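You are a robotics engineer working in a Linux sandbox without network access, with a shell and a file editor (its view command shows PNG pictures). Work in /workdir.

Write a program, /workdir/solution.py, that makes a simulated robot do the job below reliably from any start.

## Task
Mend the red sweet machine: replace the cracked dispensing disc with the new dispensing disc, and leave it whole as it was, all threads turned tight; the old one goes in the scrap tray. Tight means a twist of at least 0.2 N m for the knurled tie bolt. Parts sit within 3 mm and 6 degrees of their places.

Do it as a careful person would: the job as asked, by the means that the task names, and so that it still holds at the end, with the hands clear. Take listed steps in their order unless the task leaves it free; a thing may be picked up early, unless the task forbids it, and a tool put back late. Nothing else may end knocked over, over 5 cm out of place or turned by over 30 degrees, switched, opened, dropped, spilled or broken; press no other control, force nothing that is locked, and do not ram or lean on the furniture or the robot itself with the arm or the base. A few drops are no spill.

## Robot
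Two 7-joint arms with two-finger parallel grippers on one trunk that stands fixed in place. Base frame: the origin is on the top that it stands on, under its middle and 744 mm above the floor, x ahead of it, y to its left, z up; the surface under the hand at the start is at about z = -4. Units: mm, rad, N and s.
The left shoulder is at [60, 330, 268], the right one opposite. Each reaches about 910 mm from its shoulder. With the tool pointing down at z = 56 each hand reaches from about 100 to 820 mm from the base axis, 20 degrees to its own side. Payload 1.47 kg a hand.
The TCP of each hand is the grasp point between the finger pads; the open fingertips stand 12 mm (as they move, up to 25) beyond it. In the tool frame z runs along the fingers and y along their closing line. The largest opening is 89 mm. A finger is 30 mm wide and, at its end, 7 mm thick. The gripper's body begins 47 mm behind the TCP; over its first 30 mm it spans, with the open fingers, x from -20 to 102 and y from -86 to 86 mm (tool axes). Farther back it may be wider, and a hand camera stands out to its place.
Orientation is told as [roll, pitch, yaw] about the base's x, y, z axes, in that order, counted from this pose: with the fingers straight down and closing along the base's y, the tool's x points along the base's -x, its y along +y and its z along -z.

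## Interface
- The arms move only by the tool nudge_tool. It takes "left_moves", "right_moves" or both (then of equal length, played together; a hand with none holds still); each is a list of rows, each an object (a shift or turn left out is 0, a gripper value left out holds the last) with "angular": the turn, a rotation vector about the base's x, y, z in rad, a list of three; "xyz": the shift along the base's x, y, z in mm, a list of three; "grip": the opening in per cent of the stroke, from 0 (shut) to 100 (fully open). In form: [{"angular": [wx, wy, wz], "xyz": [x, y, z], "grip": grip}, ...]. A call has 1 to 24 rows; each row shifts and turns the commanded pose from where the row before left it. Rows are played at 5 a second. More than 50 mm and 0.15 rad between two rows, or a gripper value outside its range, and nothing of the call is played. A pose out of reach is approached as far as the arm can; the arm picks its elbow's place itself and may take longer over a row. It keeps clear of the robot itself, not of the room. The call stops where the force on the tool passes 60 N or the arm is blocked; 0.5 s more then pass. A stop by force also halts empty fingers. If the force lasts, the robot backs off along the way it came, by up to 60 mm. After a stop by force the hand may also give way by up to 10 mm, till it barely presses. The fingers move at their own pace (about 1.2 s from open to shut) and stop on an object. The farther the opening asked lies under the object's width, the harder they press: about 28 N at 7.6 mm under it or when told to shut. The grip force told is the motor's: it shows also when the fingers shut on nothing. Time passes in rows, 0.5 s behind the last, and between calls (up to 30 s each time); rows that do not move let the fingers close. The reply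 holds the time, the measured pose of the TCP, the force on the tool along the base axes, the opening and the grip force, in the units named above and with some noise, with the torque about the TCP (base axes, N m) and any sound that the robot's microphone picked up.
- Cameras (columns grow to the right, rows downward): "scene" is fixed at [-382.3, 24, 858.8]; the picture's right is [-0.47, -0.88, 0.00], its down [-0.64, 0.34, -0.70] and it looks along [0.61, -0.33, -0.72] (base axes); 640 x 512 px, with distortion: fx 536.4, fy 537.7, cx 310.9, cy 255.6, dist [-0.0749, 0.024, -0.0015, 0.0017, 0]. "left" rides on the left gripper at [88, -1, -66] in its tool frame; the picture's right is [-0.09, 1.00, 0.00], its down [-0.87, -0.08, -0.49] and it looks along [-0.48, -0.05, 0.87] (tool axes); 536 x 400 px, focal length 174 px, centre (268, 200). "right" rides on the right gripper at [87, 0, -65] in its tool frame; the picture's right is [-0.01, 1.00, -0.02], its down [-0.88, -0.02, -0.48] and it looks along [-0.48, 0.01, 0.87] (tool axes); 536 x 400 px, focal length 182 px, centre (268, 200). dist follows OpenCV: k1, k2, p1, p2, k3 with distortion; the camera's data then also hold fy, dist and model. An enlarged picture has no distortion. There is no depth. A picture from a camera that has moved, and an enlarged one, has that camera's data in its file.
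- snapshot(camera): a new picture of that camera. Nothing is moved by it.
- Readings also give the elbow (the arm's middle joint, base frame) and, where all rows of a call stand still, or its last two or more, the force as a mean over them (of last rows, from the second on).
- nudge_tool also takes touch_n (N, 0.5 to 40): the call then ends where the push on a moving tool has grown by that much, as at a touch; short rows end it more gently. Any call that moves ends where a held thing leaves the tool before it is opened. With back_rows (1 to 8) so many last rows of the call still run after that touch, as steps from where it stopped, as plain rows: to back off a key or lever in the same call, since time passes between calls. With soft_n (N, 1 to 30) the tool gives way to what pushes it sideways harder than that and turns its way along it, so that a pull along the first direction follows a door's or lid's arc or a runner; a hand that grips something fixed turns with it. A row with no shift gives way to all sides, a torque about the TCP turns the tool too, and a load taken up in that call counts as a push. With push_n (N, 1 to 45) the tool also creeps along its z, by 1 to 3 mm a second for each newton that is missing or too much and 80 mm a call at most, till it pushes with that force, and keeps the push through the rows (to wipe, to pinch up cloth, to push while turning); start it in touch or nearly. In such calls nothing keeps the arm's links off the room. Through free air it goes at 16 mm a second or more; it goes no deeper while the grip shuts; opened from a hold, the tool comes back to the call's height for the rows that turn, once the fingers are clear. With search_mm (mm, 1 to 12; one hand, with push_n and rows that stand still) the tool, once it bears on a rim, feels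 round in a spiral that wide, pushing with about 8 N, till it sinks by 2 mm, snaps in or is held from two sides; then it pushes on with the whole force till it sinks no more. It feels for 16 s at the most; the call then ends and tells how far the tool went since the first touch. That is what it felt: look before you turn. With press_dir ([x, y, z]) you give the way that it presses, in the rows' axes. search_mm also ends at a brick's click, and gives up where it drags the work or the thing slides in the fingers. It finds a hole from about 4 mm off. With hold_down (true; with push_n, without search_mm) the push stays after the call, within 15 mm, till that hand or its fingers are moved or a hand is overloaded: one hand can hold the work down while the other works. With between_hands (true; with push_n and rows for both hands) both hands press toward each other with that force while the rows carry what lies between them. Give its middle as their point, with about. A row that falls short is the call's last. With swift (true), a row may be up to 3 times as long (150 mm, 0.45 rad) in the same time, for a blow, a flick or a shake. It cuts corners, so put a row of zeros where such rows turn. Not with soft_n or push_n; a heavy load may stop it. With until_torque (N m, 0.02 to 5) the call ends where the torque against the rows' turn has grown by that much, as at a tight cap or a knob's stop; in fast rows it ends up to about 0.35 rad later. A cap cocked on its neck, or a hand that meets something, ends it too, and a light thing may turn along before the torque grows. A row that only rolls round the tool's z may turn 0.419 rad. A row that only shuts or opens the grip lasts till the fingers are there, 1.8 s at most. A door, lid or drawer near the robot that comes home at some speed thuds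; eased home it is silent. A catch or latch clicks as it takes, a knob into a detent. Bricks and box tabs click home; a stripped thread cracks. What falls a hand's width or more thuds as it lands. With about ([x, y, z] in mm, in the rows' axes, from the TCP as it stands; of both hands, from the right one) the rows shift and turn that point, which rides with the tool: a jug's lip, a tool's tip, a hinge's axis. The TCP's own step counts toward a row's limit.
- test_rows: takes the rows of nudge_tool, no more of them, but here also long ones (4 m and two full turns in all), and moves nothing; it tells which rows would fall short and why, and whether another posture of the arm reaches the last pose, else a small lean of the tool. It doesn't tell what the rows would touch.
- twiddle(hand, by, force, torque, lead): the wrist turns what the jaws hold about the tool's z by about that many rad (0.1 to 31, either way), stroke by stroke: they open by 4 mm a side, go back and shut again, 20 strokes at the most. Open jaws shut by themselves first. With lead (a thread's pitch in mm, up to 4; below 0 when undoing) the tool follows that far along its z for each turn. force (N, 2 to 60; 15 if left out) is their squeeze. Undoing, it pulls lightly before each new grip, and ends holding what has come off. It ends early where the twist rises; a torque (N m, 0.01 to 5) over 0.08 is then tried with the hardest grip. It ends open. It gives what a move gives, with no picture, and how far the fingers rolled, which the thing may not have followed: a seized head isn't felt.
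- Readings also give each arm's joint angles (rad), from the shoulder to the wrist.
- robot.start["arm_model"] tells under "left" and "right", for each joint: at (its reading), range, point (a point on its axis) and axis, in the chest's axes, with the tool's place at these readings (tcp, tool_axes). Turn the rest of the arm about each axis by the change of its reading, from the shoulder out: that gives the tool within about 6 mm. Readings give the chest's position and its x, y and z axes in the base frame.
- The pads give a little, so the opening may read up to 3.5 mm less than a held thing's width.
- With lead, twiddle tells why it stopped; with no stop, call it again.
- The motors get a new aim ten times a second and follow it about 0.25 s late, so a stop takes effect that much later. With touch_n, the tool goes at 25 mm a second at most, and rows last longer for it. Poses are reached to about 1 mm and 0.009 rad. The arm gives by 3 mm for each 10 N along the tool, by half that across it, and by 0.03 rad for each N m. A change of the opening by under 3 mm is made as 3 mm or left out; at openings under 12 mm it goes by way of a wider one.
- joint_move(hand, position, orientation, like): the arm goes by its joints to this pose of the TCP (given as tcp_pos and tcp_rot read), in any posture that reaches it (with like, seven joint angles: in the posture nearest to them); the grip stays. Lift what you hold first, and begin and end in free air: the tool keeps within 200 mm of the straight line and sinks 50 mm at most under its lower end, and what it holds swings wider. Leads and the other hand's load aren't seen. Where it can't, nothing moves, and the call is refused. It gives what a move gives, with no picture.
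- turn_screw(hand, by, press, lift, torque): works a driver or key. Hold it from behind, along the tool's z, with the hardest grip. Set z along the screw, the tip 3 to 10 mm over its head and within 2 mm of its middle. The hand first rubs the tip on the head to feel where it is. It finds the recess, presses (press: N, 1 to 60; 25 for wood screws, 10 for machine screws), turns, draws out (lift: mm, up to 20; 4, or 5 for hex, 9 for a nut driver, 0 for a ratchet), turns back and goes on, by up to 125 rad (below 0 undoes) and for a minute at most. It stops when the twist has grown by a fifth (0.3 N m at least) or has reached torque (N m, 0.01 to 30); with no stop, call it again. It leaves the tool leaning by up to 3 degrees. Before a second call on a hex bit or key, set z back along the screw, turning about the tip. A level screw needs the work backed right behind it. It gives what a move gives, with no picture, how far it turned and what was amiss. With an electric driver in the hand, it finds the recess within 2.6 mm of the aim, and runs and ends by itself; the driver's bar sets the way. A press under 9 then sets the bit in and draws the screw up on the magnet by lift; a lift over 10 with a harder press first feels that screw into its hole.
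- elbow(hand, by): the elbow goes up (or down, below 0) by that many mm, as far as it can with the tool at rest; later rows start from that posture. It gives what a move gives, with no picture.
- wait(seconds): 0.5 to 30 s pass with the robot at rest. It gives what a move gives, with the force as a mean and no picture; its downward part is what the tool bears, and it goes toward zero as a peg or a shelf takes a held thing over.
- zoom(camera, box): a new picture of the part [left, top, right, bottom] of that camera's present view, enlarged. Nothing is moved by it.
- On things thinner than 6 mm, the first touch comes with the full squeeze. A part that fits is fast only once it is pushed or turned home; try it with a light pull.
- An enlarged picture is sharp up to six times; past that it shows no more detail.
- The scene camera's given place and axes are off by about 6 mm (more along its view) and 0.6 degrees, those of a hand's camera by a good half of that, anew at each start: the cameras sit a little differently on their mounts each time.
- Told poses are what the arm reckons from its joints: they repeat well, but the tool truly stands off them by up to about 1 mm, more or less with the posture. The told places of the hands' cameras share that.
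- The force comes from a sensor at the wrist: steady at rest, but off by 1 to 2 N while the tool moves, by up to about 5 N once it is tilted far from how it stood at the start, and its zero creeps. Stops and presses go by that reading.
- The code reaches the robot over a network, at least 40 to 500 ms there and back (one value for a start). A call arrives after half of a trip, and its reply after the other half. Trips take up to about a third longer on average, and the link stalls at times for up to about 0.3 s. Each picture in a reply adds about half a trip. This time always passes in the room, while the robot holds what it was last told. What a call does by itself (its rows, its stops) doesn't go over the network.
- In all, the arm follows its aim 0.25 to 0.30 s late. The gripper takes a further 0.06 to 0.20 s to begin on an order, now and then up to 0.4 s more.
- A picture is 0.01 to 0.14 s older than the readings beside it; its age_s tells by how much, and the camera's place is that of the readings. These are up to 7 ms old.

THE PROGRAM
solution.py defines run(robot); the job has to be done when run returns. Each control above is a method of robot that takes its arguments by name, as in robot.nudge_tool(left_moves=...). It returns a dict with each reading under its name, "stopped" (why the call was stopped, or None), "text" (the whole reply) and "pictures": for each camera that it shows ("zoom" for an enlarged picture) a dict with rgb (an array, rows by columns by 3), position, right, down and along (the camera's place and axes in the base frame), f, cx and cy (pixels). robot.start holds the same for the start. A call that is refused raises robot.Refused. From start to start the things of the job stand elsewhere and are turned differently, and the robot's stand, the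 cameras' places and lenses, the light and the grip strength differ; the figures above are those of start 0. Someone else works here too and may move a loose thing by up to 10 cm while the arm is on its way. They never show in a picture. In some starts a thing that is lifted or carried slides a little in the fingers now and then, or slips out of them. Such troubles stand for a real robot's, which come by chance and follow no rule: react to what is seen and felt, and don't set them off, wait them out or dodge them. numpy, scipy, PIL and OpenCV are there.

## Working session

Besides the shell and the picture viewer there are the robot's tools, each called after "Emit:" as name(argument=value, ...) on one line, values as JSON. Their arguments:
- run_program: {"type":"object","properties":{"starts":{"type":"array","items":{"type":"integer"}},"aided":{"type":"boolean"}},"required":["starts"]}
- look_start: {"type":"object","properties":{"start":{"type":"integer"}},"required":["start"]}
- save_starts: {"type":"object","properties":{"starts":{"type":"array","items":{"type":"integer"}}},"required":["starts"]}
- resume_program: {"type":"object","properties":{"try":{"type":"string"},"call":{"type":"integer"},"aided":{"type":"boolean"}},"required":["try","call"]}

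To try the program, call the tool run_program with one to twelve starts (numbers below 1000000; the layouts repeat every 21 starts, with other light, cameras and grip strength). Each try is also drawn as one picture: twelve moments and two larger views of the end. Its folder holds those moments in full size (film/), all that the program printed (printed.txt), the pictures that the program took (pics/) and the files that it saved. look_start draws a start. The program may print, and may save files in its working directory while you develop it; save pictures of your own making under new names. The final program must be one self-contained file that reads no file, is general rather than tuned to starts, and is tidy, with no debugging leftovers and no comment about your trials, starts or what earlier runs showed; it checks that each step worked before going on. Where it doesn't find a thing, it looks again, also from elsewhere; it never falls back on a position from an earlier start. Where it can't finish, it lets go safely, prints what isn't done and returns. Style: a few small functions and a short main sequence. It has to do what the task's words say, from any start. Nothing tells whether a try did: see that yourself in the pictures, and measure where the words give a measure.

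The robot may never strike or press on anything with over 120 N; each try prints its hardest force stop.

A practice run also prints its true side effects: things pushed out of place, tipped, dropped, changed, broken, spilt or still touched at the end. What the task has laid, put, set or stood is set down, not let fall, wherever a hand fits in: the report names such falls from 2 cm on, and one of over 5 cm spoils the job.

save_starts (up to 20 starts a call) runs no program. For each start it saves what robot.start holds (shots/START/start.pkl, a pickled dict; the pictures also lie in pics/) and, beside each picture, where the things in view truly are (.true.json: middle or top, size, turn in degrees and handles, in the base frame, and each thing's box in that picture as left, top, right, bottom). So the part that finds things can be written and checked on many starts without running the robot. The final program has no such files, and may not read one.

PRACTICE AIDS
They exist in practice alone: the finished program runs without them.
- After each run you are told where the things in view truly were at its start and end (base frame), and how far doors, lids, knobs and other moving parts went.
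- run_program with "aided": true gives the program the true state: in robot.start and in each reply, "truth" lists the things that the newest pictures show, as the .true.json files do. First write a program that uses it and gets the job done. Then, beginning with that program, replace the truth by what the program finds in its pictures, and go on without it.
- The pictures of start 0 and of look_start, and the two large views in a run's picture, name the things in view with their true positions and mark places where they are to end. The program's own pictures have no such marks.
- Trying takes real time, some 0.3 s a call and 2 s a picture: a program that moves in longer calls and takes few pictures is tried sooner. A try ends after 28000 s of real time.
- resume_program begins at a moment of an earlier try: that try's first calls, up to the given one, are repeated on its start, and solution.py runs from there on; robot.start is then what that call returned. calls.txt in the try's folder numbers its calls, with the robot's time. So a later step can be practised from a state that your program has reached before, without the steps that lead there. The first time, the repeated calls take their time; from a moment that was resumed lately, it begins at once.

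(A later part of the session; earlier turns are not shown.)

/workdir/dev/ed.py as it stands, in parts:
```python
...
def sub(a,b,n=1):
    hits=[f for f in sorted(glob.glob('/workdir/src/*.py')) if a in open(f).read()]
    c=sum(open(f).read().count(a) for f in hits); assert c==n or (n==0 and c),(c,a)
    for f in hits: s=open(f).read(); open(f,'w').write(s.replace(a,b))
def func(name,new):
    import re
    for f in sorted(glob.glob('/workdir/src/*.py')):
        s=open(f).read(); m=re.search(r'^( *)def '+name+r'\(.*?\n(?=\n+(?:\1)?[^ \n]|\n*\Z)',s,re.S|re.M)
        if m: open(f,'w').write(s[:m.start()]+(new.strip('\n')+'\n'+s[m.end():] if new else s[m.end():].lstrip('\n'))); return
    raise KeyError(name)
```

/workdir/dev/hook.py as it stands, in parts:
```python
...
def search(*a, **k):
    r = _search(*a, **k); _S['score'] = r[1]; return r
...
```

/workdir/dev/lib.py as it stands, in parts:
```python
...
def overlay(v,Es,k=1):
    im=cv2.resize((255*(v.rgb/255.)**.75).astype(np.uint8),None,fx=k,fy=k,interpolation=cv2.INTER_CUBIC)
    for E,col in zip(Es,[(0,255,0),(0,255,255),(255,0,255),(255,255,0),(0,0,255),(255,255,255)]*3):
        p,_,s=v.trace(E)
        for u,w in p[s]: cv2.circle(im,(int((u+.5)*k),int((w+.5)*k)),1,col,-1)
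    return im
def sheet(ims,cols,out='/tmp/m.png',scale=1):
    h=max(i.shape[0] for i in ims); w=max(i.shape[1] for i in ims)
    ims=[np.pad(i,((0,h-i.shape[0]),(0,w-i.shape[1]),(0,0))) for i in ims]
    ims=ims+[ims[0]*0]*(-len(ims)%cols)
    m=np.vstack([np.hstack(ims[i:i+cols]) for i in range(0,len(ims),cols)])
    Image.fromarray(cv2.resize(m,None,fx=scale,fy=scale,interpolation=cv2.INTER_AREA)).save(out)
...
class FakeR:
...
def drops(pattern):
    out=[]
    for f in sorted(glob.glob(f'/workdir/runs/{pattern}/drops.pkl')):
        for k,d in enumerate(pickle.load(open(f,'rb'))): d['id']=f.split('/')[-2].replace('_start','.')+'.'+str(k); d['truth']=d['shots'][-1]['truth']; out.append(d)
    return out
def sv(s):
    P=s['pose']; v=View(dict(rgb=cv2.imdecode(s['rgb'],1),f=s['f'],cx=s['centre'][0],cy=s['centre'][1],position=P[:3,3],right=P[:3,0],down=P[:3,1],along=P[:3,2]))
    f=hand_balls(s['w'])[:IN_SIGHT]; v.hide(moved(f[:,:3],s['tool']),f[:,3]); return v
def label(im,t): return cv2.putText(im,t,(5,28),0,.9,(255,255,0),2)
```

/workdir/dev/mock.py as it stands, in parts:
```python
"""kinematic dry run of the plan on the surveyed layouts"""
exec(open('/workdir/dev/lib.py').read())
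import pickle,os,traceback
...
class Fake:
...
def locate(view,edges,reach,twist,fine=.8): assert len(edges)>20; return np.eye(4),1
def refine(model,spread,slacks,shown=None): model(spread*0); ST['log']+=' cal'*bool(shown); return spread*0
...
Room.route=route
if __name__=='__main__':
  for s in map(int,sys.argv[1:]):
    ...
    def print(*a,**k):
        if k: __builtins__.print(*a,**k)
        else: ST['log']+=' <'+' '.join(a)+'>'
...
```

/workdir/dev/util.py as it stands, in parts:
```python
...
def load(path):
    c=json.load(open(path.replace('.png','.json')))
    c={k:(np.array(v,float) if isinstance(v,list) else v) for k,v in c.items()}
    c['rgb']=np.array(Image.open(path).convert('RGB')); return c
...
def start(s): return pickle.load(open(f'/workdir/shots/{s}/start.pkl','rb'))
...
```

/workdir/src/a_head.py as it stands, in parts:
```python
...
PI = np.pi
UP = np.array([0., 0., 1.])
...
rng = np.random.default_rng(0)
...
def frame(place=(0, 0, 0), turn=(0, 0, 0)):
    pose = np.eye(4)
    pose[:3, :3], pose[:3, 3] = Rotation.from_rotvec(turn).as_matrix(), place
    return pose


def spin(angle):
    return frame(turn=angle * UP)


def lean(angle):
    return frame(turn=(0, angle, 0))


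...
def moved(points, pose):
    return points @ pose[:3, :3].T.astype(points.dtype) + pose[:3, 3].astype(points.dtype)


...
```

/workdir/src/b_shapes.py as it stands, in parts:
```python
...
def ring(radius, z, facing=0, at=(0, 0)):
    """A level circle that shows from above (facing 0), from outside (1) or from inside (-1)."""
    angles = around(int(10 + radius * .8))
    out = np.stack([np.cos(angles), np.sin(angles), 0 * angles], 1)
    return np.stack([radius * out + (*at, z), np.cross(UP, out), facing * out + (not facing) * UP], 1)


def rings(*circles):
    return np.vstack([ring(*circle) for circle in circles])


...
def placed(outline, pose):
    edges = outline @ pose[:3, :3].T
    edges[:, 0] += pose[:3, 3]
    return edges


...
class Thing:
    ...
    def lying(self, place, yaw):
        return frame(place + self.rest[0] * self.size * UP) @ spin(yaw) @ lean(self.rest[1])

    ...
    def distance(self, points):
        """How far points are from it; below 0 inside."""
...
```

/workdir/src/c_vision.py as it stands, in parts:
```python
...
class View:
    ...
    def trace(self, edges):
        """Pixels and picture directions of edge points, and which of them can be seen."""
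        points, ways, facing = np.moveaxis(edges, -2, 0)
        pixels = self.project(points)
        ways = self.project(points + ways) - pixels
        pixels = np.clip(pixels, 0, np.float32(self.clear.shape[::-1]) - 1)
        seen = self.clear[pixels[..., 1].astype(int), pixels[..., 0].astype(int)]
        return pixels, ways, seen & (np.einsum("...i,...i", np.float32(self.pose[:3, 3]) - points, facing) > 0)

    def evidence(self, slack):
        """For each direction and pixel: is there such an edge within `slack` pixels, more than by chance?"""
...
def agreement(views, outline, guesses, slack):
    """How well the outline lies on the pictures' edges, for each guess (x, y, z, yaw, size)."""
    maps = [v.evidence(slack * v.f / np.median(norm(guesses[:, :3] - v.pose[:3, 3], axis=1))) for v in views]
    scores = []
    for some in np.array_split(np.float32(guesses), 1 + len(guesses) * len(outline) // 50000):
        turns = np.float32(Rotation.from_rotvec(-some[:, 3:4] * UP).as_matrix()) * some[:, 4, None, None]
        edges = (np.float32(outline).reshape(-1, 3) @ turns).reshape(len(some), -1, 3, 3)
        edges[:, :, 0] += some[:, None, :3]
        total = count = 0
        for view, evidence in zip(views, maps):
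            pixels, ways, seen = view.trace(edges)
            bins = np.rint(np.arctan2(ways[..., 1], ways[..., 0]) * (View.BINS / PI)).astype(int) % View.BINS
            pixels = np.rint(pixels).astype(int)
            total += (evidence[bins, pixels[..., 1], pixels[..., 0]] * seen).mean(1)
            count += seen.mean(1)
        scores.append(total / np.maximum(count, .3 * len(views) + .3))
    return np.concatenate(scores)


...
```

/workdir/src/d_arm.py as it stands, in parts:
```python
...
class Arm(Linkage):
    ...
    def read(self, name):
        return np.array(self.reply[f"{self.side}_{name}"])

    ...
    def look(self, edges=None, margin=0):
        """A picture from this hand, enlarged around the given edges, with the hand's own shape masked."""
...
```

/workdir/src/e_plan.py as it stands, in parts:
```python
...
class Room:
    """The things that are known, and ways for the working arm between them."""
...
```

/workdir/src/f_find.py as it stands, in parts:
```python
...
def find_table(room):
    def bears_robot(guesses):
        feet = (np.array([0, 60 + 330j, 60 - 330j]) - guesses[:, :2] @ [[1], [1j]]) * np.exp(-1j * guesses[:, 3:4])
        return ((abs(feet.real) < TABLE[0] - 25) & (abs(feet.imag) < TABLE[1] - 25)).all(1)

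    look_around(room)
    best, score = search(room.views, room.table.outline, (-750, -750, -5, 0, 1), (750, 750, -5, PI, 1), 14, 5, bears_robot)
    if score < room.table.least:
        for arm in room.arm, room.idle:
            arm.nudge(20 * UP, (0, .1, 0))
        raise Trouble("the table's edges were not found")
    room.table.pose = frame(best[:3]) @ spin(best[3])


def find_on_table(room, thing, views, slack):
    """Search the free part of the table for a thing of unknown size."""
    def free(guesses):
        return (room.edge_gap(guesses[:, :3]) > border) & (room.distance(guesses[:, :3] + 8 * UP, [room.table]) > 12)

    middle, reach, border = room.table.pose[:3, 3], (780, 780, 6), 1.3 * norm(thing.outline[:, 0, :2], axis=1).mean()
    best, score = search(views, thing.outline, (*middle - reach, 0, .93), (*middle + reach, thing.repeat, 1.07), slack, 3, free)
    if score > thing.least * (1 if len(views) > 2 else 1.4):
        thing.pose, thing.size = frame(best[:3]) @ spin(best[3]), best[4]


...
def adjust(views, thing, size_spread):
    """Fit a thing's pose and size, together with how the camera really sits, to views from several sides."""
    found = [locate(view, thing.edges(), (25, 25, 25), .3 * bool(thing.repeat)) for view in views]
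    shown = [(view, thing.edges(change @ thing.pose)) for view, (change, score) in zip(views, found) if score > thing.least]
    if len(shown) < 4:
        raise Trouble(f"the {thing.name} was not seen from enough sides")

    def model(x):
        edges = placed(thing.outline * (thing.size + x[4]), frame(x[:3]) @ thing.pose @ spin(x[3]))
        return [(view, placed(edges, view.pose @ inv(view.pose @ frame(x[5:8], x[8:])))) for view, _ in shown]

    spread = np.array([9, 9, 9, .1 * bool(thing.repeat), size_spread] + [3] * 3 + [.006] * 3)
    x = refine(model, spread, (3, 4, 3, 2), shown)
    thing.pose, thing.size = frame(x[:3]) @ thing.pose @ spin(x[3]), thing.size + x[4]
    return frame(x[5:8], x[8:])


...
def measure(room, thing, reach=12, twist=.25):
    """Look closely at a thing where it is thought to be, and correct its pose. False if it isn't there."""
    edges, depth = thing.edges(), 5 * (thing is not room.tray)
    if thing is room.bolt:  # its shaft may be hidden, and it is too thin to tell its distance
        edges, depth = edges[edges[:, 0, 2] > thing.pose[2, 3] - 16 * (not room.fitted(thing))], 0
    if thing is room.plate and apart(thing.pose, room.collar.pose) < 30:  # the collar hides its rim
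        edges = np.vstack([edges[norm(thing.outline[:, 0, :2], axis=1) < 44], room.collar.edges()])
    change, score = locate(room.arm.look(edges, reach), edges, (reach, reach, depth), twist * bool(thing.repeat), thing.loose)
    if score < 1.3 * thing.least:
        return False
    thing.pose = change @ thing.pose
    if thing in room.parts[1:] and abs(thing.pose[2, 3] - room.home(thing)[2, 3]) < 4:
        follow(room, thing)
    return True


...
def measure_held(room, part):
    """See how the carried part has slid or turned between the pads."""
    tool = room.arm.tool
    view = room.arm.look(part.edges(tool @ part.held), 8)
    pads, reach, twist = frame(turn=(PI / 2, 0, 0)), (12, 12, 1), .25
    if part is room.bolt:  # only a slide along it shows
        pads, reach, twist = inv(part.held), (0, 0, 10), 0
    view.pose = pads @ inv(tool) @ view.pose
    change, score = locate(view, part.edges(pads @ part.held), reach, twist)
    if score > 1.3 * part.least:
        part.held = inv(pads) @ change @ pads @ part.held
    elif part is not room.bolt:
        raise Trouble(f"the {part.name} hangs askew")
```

```bash
cd /workdir; grep -H DROP runs/027_*/log.txt | sed 's/runs.027_start//; s/.log.txt: *[0-9]* *[0-9.]* DROP//; s/ flip//' | sort -k2,2 -s | paste - - ; python3 - <<'E'
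import sys; sys.path.insert(0,'dev')
from lib import *
D=sorted([d for d in drops('027*') if d['truth'] and d['truth']['tilt']>85 and d['state']!='gone'],key=lambda d:d['name'])
sheet([label(overlay(sv(d['shots'][-1]),[]),f"{d['id']} {d['truth']['tilt']}") for d in D],5,scale=.55)
E
```

```text
12 brush plate upset (162, 86, 228, 2.0)	18 brush plate upset (162, 144, 250, 0.0)
2 brush plate upset (162, 110, 118, 2.0)	12 collar upright (0, 271, 362, 13.0)
18 collar upset (180, 319, 587, 10.0)	2 collar upright (0, 111, 259, 14.0)
6 collar upset (89, 456, 805, 36.0)	12 cracked disc upright (0, 195, 217, 11.0)
18 cracked disc upset (180, 101, 392, 8.0)	2 cracked disc upright (0, 189, 388, 11.0)
10 globe gone None	12 globe upset (17, 172, 252, 54.0)
18 globe upset (13, 153, 164, 45.0)	2 globe upset (13, 170, 244, 51.0)
6 globe upright (0, 200, 237, 30.0)	10 lid gone None
12 lid upset (9, 202, 311, 24.0)	18 lid upright (0, 147, 168, 13.0)
2 lid upright (0, 197, 279, 17.0)	6 lid upset (8, 209, 148, 15.0)
10 new disc gone None	12 new disc upset (149, 299, 195, 15.0)
18 new disc gone None	2 new disc upset (180, 61, 276, 11.0)
6 new disc upset (149, 168, 261, 8.0)	10 tie bolt upright (84, 165, 240, 0.0)
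12 tie bolt upright (107, 31, 306, 31.0)	18 tie bolt upright (84, 155, 180, 3.0)
2 tie bolt upright (84, 158, 186, 7.0)	6 tie bolt upright (104, 178, 373, 20.0)
```

View /tmp/m.png

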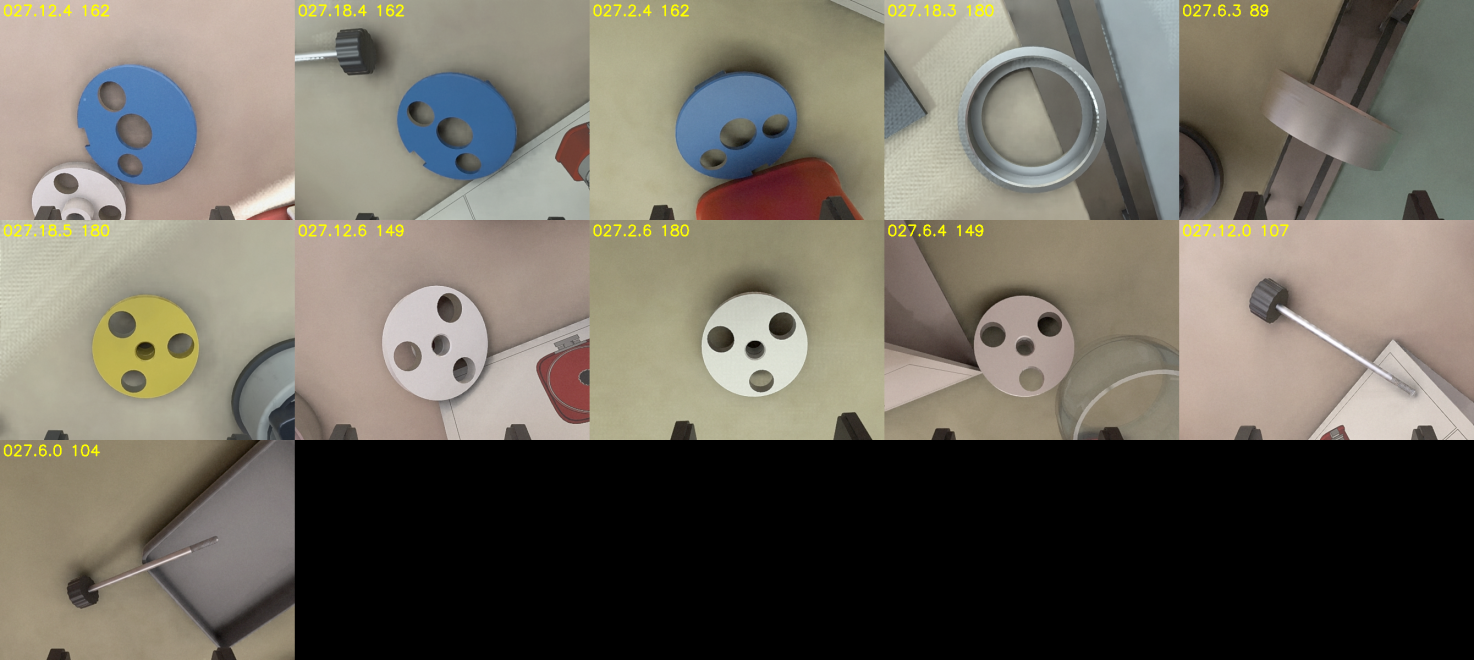

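```bash
cd /workdir; cp -r src dev/src_025; cat dev/ed.py; python3 - <<'E'
import sys; sys.path.insert(0,'dev'); from ed import *
sub('for each guess (x, y, z, yaw, size)."""','for each guess (place, turn, size)."""',1)
sub('Rotation.from_rotvec(-some[:, 3:4] * UP).as_matrix()) * some[:, 4, None, None]','Rotation.from_rotvec(-some[:, 3:6]).as_matrix()) * some[:, 6, None, None]',1)
func('search','''def search(views, outline, middle, reach, slack, fine, allowed=None):
    """The pose and size of an outline, within a reach (shift, turn, size) of lying level at `middle`, and the agreement."""
    unit = np.r_[1, 1, 1, [1 / norm(outline[:, 0], axis=1).max()] * 4]
    low, high = np.r_[middle, 0, 0, 0, 1] + np.outer((-1, 1), reach)
    count = 2 * np.prod(np.maximum(1, reach / (slack * unit)))
    guesses = rng.uniform(low, high, (int(np.clip(count, 1000, 400000)), 7))
    if allowed:
        guesses = guesses[allowed(guesses)]
    guesses = guesses[np.argsort(-agreement(views, outline[::max(1, len(outline) // 30)], guesses, slack))]
    for keep, slack in zip((150, 80, 40, 20, 10, 5), np.geomspace(slack, fine, 6)):
        steps = rng.normal(size=(keep, int(np.clip(count / 20, 1800, 9000)) // keep, 7)) * unit * slack * .7
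        steps[:, 0] = 0
        guesses = np.clip(guesses[:keep, None] + steps, low, high)
        scores = agreement(views, outline, guesses.reshape(-1, 7), slack).reshape(keep, -1)
        guesses = guesses[np.arange(keep), scores.argmax(1)][np.argsort(-scores.max(1))]
    return frame(guesses[0, :3], guesses[0, 3:6]), guesses[0, 6], scores.max()
''')
func('locate','''def locate(views, edges, reach, slack=2, fine=.8, allowed=None):
    """The move, within a reach (shift, turn), that brings edges to where pictures show them, and the agreement there."""
    middle = (edges[:, 0].min(0) + edges[:, 0].max(0)) / 2
    edges = placed(edges, frame(-middle))
    best, _, score = search(views, edges, middle, (*reach, 0), slack, fine, allowed)

    def pose(x):
        return frame(x[:3]) @ best @ frame(turn=x[3:])
    x = refine(lambda x: [(view, placed(edges, pose(x))) for view in views], np.divide(reach, 5), (4, 3, 2))
    return pose(x) @ frame(-middle), score
''')
sub('np.exp(-1j * guesses[:, 3:4])','np.exp(-1j * guesses[:, 5:6])',1)
sub('best, score = search(room.views, room.table.outline, (-750, -750, -5, 0, 1), (750, 750, -5, PI, 1), 14, 5, bears_robot)','pose, _, score = search(room.views, room.table.outline, -5 * UP, (750, 750, 0, 0, 0, PI / 2, 0), 14, 5, bears_robot)',1)
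sub('room.table.pose = frame(best[:3]) @ spin(best[3])','room.table.pose = pose',1)
sub('''    middle, reach, border = room.table.pose[:3, 3], (780, 780, 6), 1.3 * norm(thing.outline[:, 0, :2], axis=1).mean()
    best, score = search(views, thing.outline, (*middle - reach, 0, .93), (*middle + reach, thing.repeat, 1.07), slack, 3, free)
''','''    reach, border = (780, 780, 6, 0, 0, thing.repeat / 2, .07), 1.3 * norm(thing.outline[:, 0, :2], axis=1).mean()
    pose, size, score = search(views, thing.outline, room.table.pose[:3, 3], reach, slack, 3, free)
''',1)
sub('thing.pose, thing.size = frame(best[:3]) @ spin(best[3]), best[4]','thing.pose, thing.size = pose, size',1)
sub('locate(view, thing.edges(), (25, 25, 25), .3 * bool(thing.repeat))','locate([view], thing.edges(), (25, 25, 25, 0, 0, .3 * bool(thing.repeat)))',1)
sub('''    change, score = locate(room.arm.look(edges, reach), edges, (reach, reach, depth), twist * bool(thing.repeat), thing.loose)
''','''    bounds = reach, reach, depth, 0, 0, twist * bool(thing.repeat)
    change, score = locate([room.arm.look(edges, reach)], edges, bounds, 2.5 * thing.loose, thing.loose)
''',1)
sub('pads, reach, twist = frame(turn=(PI / 2, 0, 0)), (12, 12, 1), .25','pads, reach = frame(turn=(PI / 2, 0, 0)), (12, 12, 1, 0, 0, .25)',1)
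sub('pads, reach, twist = inv(part.held), (0, 0, 10), 0','pads, reach = inv(part.held), (0, 0, 10, 0, 0, 0)',1)
sub('locate(view, part.edges(pads @ part.held), reach, twist)','locate([view], part.edges(pads @ part.held), reach)',1)
E
cat > dev/wide.py <<'E'
exec(open('/workdir/dev/lib.py').read())
cv2.setNumThreads(1)
def setup(d):
    room=Room(FakeR(util.start(0)))
    for t in room.things: t.pose,t.size=d['things'][t.name]
    return room,[p for p in room.parts if p.name==d['name']][0]
def centre(p,pose):
    z=[b[0][2,3]+s*b[1][2] for b in p.blocks for s in(-1,1)]; return moved(np.array([0,0,(min(z)+max(z))/2*p.size]),pose)
def rep(p,pose,t): return f"d{norm(centre(p,pose)-t['centre']):.0f} t{np.degrees(np.arccos(min(1,pose[2,2]))):.0f}"
def cases(pat='02[67]*'): return sorted([d for d in drops(pat) if d['state']!='gone' and d['truth']['centre'][2]<300],key=lambda d:d['name'])
if __name__=='__main__':
  for d in cases('027*')[int(sys.argv[1])::2]:
    room,p=setup(d); t=d['truth']; V=[sv(s) for s in d['shots'][:-3]]; out=''
    def free(g): return room.distance(g[:,:3],(room.table,room.tray,p))>-15
    zone=np.r_[np.clip(d['hand'][:2],np.array(t['centre'][:2])-140,np.array(t['centre'][:2])+140),room.table.pose[2,3]]
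    for up,tilt,slack in (0,0,5),(30,1.6,7):
        pose=p.lying(zone+up*UP,0); c=time.process_time()
        ch,s=locate(V,p.edges(pose),(170,170,up+4,tilt,tilt,p.repeat/2),slack,2,free); out+=f' | {s:.2f} {rep(p,ch@pose,t):9s} {time.process_time()-c:.0f}s'
    print(f"{d['id']:9s} {p.name:12s} {t['tilt']:3d}",out,flush=True)
E
cat dev/both.sh; (python3 dev/wide.py 0 & python3 dev/wide.py 1; wait) | sort -k2,2
```

```text
import glob
def sub(a,b,n=1):
    hits=[f for f in sorted(glob.glob('/workdir/src/*.py')) if a in open(f).read()]
    c=sum(open(f).read().count(a) for f in hits); assert c==n or (n==0 and c),(c,a)
    for f in hits: s=open(f).read(); open(f,'w').write(s.replace(a,b))
def func(name,new):
    import re
    for f in sorted(glob.glob('/workdir/src/*.py')):
        s=open(f).read(); m=re.search(r'^( *)def '+name+r'\(.*?\n(?=\n+(?:\1)?[^ \n]|\n*\Z)',s,re.S|re.M)
        if m: open(f,'w').write(s[:m.start()]+(new.strip('\n')+'\n'+s[m.end():] if new else s[m.end():].lstrip('\n'))); return
    raise KeyError(name)
export OMP_NUM_THREADS=1 OPENBLAS_NUM_THREADS=1
f=$1; shift; printf '%s\n' "$@" | xargs -P2 -n1 python3 $f 2>&1 | sort -n -s -k1,1 | cut -c1-330
027.2.4   brush plate  162  | 0.42 d22 t0    3s | 0.53 d111 t122 9s
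027.2.3   collar         0  | 0.48 d2 t0     1s | 0.49 d2 t2     11s
027.6.3   collar        89  | 0.26 d200 t0   1s | 0.40 d229 t51  11s
027.2.5   cracked disc   0  | 0.64 d266 t0   1s | 0.65 d205 t77  10s
027.2.2   globe         13  | 0.20 d6 t0     2s | 0.37 d2 t12    15s
027.6.2   globe          0  | 0.41 d2 t0     2s | 0.42 d2 t0     15s
027.2.1   lid            0  | 0.58 d1 t0     1s | 0.75 d310 t78  11s
027.6.1   lid            8  | 0.54 d3 t0     1s | 0.63 d3 t8     11s
027.2.6   new disc     180  | 0.38 d18 t0    1s | 0.73 d237 t122 11s
027.6.4   new disc     149  | 0.37 d4 t0     1s | 0.53 d14 t24   10s
027.2.0   tie bolt      84  | 0.46 d3 t85    4s | 0.45 d2 t86    10s
027.6.0   tie bolt     104  | 0.35 d18 t85   4s | 0.53 d3 t102   10s
027.12.4  brush plate  162  | 0.35 d18 t0    2s | 0.53 d211 t107 10s
027.18.4  brush plate  162  | 0.39 d16 t0    3s | 0.61 d133 t81  10s
027.12.3  collar         0  | 0.56 d4 t0     1s | 0.56 d4 t1     11s
027.18.3  collar       180  | 0.51 d5 t0     1s | 0.53 d6 t4     11s
027.12.5  cracked disc   0  | 0.58 d3 t0     1s | 0.58 d3 t2     10s
027.18.5  cracked disc 180  | 0.36 d16 t0    1s | 0.50 d16 t1    10s
027.12.2  globe         17  | 0.19 d9 t0     2s | 0.34 d3 t17    19s
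027.18.2  globe         13  | 0.27 d5 t0     2s | 0.40 d4 t12    19s
027.12.1  lid            9  | 0.37 d4 t0     1s | 0.56 d3 t9     12s
027.18.1  lid            0  | 0.62 d3 t0     1s | 0.62 d3 t1     12s
027.12.6  new disc     149  | 0.28 d9 t0     1s | 0.55 d18 t31   10s
027.10.0  tie bolt      84  | 0.46 d2 t85    4s | 0.46 d3 t86    10s
027.12.0  tie bolt     107  | 0.35 d20 t85   4s | 0.53 d5 t105   12s
027.18.0  tie bolt      84  | 0.50 d1 t85    5s | 0.51 d1 t83    10s
```

```bash
cd /workdir; python3 - <<'E'
import sys; sys.path.insert(0,'dev'); from ed import *
sub('points, facing) > 0)','points, facing) >= 0)',1)
sub('np.maximum(count, .3 * len(views) + .3)','np.maximum(count, min(.6 * len(views), 2.7))',1)
s=open('dev/wide.py').read()
s=s.replace("(room.table,room.tray,p))>-15","(room.table,room.tray,room.machine,p))>0").replace("locate(V,p.edges(pose),","locate(V,p.edges(pose)*[[1],[1],[0]],").replace("in (0,0,5),(30,1.6,7):","in (30,1.6,7),:")
open('dev/wide.py','w').write(s)
E
export OMP_NUM_THREADS=1 OPENBLAS_NUM_THREADS=1; (python3 dev/wide.py 0 & python3 dev/wide.py 1; wait) | sort -b -k2,2 | paste - -; python3 - <<'E'
import sys; sys.path.insert(0,'dev')
from lib import *
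D={d['id']:d for d in drops('02[67]*')}
sheet([overlay(sv(s),[]) for k in ('026.16.0','026.12.2') for s in D[k]['shots'][-3:]]+[overlay(sv(s),[]) for s in D['027.12.2']['shots']],3,scale=.7)
E
```

```text
027.12.4  brush plate  162  | 0.52 d21 t20   8s	027.18.4  brush plate  162  | 0.53 d20 t19   8s
027.2.4   brush plate  162  | 0.51 d21 t18   7s	027.12.3  collar         0  | 0.51 d4 t0     9s
027.18.3  collar       180  | 0.49 d5 t4     9s	027.2.3   collar         0  | 0.45 d2 t4     10s
027.6.3   collar        89  | 0.26 d207 t81  9s	027.12.5  cracked disc   0  | 0.58 d3 t1     8s
027.18.5  cracked disc 180  | 0.49 d16 t1    8s	027.2.5   cracked disc   0  | 0.64 d266 t2   8s
027.12.2  globe         17  | 0.32 d4 t17    13s	027.18.2  globe         13  | 0.38 d4 t12    13s
027.2.2   globe         13  | 0.35 d2 t12    13s	027.6.2   globe          0  | 0.40 d2 t1     13s
027.12.1  lid            9  | 0.56 d3 t9     9s	027.18.1  lid            0  | 0.62 d3 t1     10s
027.2.1   lid            0  | 0.58 d1 t1     10s	027.6.1   lid            8  | 0.63 d3 t8     9s
027.12.6  new disc     149  | 0.42 d18 t31   8s	027.2.6   new disc     180  | 0.56 d18 t2    9s
027.6.4   new disc     149  | 0.53 d14 t25   8s	027.10.0  tie bolt      84  | 0.42 d3 t86    9s
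027.12.0  tie bolt     107  | 0.46 d5 t106   8s	027.18.0  tie bolt      84  | 0.46 d1 t84    7s
027.2.0   tie bolt      84  | 0.41 d2 t86    8s	027.6.0   tie bolt     104  | 0.49 d3 t103   8s
```

View /tmp/m.png

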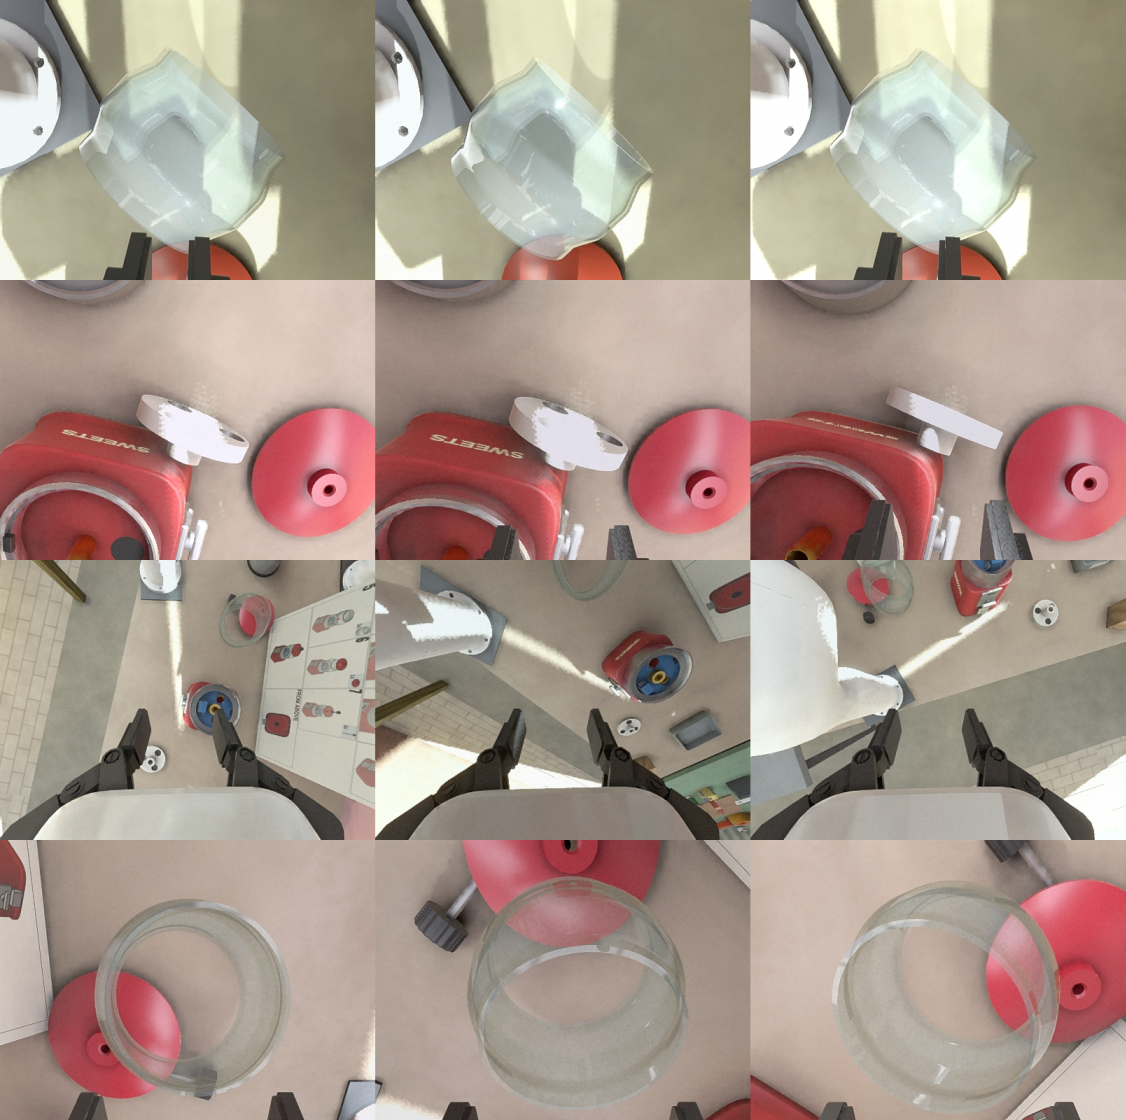

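```bash
cd /workdir; cat > dev/close.py <<'E'
src=open('/workdir/dev/wide.py').read().split("if __name__")[0]; exec(src)
for d in cases()[int(sys.argv[1])::2]:
    room,p=setup(d); t=d['truth']; V=[sv(s) for s in d['shots']]; f=f"/tmp/rough_{d['id']}.npy"
    if p is room.bolt and d['state']=='seated': continue
    if not os.path.exists(f):
        pose=p.lying(0*UP,0); pose[:3,3]+=t['centre']-centre(p,pose)
        ch,s=locate(V[:3],p.edges(pose)*[[1],[1],[0]],(50,50,30,1.6,1.6,p.repeat/2),7,2); np.save(f,ch@pose)
    pose=np.load(f); V=V[-3:]; out=rep(p,pose,t)
    for v in V: v.pose=inv(pose)@v.pose
    z=p.outline[:,0,2]; c=time.process_time(); R=[]
    for face in np.eye(4),frame((z.min()+z.max())*p.size*UP)@lean(PI):
        ch,s=locate(V,p.edges(face),(12,12,12,.25,.25,p.repeat/2),4,1); R.append((s,ch@face))
    s,b=max(R,key=lambda r:r[0]); E=p.edges(b)
    L=[agreement(V,E[z==l],np.array([[0,0,0,0,0,0,1.]]),1)[0] for l in np.unique(z)] if p not in(room.bolt,) else []
    print(f"{d['id']:9s} {p.name:12s} {t['tilt']:3d} | {out:8s} | {R[0][0]:.2f} {R[1][0]:.2f} {rep(p,pose@b,t):8s}",np.array(L),flush=True)
E
export OMP_NUM_THREADS=1 OPENBLAS_NUM_THREADS=1; time (python3 dev/close.py 0 & python3 dev/close.py 1; wait) | sort -b -k2,2
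```

```text
026.16.2  brush plate   11 | d1 t11   | 0.64 0.00 d1 t12   [0.67 0.49]
026.3.0   brush plate  150 | d19 t31  | 0.55 0.00 d19 t31  [0.6  0.01]
026.7.0   brush plate    7 | d2 t7    | 0.63 0.00 d2 t7    [0.67 0.5 ]
027.12.4  brush plate  162 | d22 t20  | 0.53 0.00 d22 t18  [0.64 0.03]
027.18.4  brush plate  162 | d20 t18  | 0.57 0.00 d22 t18  [ 0.67 -0.01]
027.2.4   brush plate  162 | d21 t18  | 0.52 0.00 d24 t20  [ 0.64 -0.02]
026.11.0  collar         0 | d5 t37   | 0.39 0.07 d0 t35   [0.11 0.52 0.35]
026.11.1  collar        18 | d3 t20   | 0.31 0.05 d7 t6    [0.   0.45 0.26]
026.16.1  collar        53 | d2 t55   | 0.47 0.11 d1 t53   [0.41 0.43 0.46]
027.12.3  collar         0 | d4 t1    | 0.40 0.05 d0 t1    [0.   0.52 0.36]
027.18.3  collar       180 | d5 t4    | 0.28 0.07 d11 t12  [0.07 0.41 0.23]
027.2.3   collar         0 | d3 t4    | 0.45 0.05 d1 t0    [0.07 0.57 0.42]
027.6.3   collar        89 | d15 t90  | 0.18 0.38 d3 t91   [ 0.38 -0.06  0.49]
026.12.0  cracked disc   6 | d1 t6    | 0.64 0.00 d1 t6    [0.76 0.66 0.57]
026.3.1   cracked disc  14 | d1 t14   | 0.60 0.00 d1 t14   [0.7  0.61 0.54]
026.7.1   cracked disc  29 | d1 t30   | 0.63 0.00 d1 t29   [0.5  0.69 0.61]
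027.12.5  cracked disc   0 | d3 t1    | 0.63 0.00 d0 t0    [0.74 0.66 0.58]
027.18.5  cracked disc 180 | d17 t1   | 0.51 0.00 d17 t0   [ 0.76  0.68 -0.01]
027.2.5   cracked disc   0 | d3 t2    | 0.56 0.00 d1 t0    [0.35 0.63 0.53]
026.1.0   globe          0 | d1 t0    | 0.30 0.12 d1 t0    [0.35 0.06 0.   0.43 0.13 0.3 ]
026.1.1   globe         11 | d0 t11   | 0.30 0.11 d0 t11   [0.33 0.04 0.05 0.4  0.17 0.27]
026.10.0  globe         12 | d2 t7    | 0.32 0.12 d1 t12   [0.35 0.08 0.05 0.38 0.23 0.32]
026.16.0  globe         90 | d2 t90   | 0.14 0.19 d6 t78   [0.04 0.19 0.16 0.11 0.05 0.31]
027.12.2  globe         17 | d4 t17   | 0.34 0.12 d1 t18   [0.4  0.13 0.16 0.34 0.2  0.37]
027.18.2  globe         13 | d4 t12   | 0.38 0.15 d2 t13   [0.45 0.14 0.15 0.38 0.25 0.39]
027.2.2   globe         13 | d2 t12   | 0.37 0.14 d0 t13   [0.43 0.1  0.12 0.41 0.21 0.36]
027.6.2   globe          0 | d2 t1    | 0.33 0.13 d1 t0    [0.39 0.07 0.13 0.39 0.21 0.35]
027.12.1  lid            9 | d3 t9    | 0.57 0.00 d0 t9    [0.57 0.58]
027.18.1  lid            0 | d3 t1    | 0.60 0.00 d1 t0    [0.59 0.65]
027.2.1   lid            0 | d1 t1    | 0.59 0.00 d1 t0    [0.59 0.62]
027.6.1   lid            8 | d3 t8    | 0.59 0.00 d1 t8    [0.59 0.6 ]
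026.12.1  new disc       0 | d1 t0    | 0.63 0.00 d1 t0    [0.7  0.62 0.64]
026.12.2  new disc      90 | d36 t97  | 0.31 0.25 d38 t97  [0.29 0.36 0.  ]
026.7.2   new disc      26 | d1 t26   | 0.64 0.00 d1 t26   [0.54 0.71 0.56]
027.12.6  new disc     149 | d18 t31  | 0.49 0.00 d18 t31  [ 0.74  0.67 -0.  ]
027.2.6   new disc     180 | d18 t2   | 0.51 0.00 d19 t1   [0.75 0.7  0.02]
027.6.4   new disc     149 | d13 t25  | 0.49 0.00 d16 t31  [0.75 0.67 0.02]
026.14.0  tie bolt      84 | d1 t84   | 0.36 0.27 d1 t84   []
026.14.1  tie bolt     180 | d1 t180  | 0.50 0.28 d2 t180  []
026.6.0   tie bolt      84 | d3 t80   | 0.35 0.26 d1 t85   []
027.10.0  tie bolt      84 | d2 t87   | 0.37 0.25 d1 t85   []
027.12.0  tie bolt     107 | d10 t103 | 0.42 0.25 d1 t108  []
027.18.0  tie bolt      84 | d1 t84   | 0.34 0.26 d2 t84   []
027.2.0   tie bolt      84 | d3 t86   | 0.41 0.29 d1 t86   []
027.6.0   tie bolt     104 | d3 t103  | 0.46 0.33 d2 t105  []
real	3m33.245s
user	6m49.599s
sys	0m0.891s
```

```bash
cd /workdir; python3 - <<'E'
src=open('/workdir/dev/wide.py').read().split("if __name__")[0]; exec(src)
d={d['id']:d for d in cases()}['027.18.3']; room,p=setup(d); t=d['truth']; V=[sv(s) for s in d['shots'][-3:]]
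O=rings((58.85,33.3),(52,33.3),(43,12))*p.size; P=frame(np.array(t['centre'])-16.6*p.size*UP)
ch,s=locate(V,placed(O,P),(4,4,4,.05,.05,0)); P=ch@P; print(s,rep(p,P,t),p.size,P[:3,3],t)
g=np.array([[0,0,0,0,0,0,1.]]); M=[v.evidence(.6) for v in V]
for v,m in zip(V,M): v.evidence=lambda s,m=m:m
R=sorted([(agreement(V,placed(ring(r,z)*p.size,P),g,1)[0],r,z) for r in np.arange(41,61,.5) for z in np.arange(0,36,1.)],reverse=True); K=[]
for s,r,z in R:
    if all(np.hypot(r-a,(z-b)/2)>1.8 for _,a,b in K): K.append((s,r,z))
print(np.array(K[:8]).T)
sheet([overlay(v,[placed(O,P)[::3]]) for v in V],3,scale=.9)
for d in cases():
    room,p=setup(d)
    if p is room.bolt and d['state']!='seated':
        V=[sv(s) for s in d['shots'][-3:]]; pose=np.load(f"/tmp/rough_{d['id']}.npy")
        for v in V: v.pose=inv(pose)@v.pose
        ch,s=locate(V,p.edges(np.eye(4)),(12,12,12,.25,.25,p.repeat/2),4,1); z=p.outline[:,0,2]
        print(d['truth']['tilt'],round(s,2),agreement(V,p.edges(ch)[z>z.max()-1],g,1),(pose@ch)[2,:3])
E
```

```text
0.514086643854777 d2 t0 0.9654155437688562 [-108.29 -219.63   -5.04] {'name': 'globe collar', 'centre': [-107.0, -219.0, 10.0], 'size': [112.0, 112.0, 32.0], 'yaw': 151.0, 'tilt': 180, 'foot_top_z': [-6.0, 27.0]}
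[[ 0.67  0.65  0.52  0.48  0.48  0.48  0.44  0.42]
 [59.   43.   51.5  52.5  52.5  43.5  60.   53.5 ]
 [33.   11.   32.   35.   29.    7.   30.   32.  ]]
84 0.36 [0.26] [-0.54  0.84  0.1 ]
180 0.5 [0.2] [-0.  0. -1.]
84 0.36 [0.25] [-0.73 -0.67  0.08]
84 0.38 [0.35] [-0.64 -0.77  0.1 ]
107 0.41 [0.26] [-0.7   0.65 -0.31]
84 0.35 [0.3] [-0.82  0.56  0.1 ]
84 0.41 [0.41] [-0.24  0.97  0.07]
104 0.47 [0.24] [-0.31  0.91 -0.28]
```

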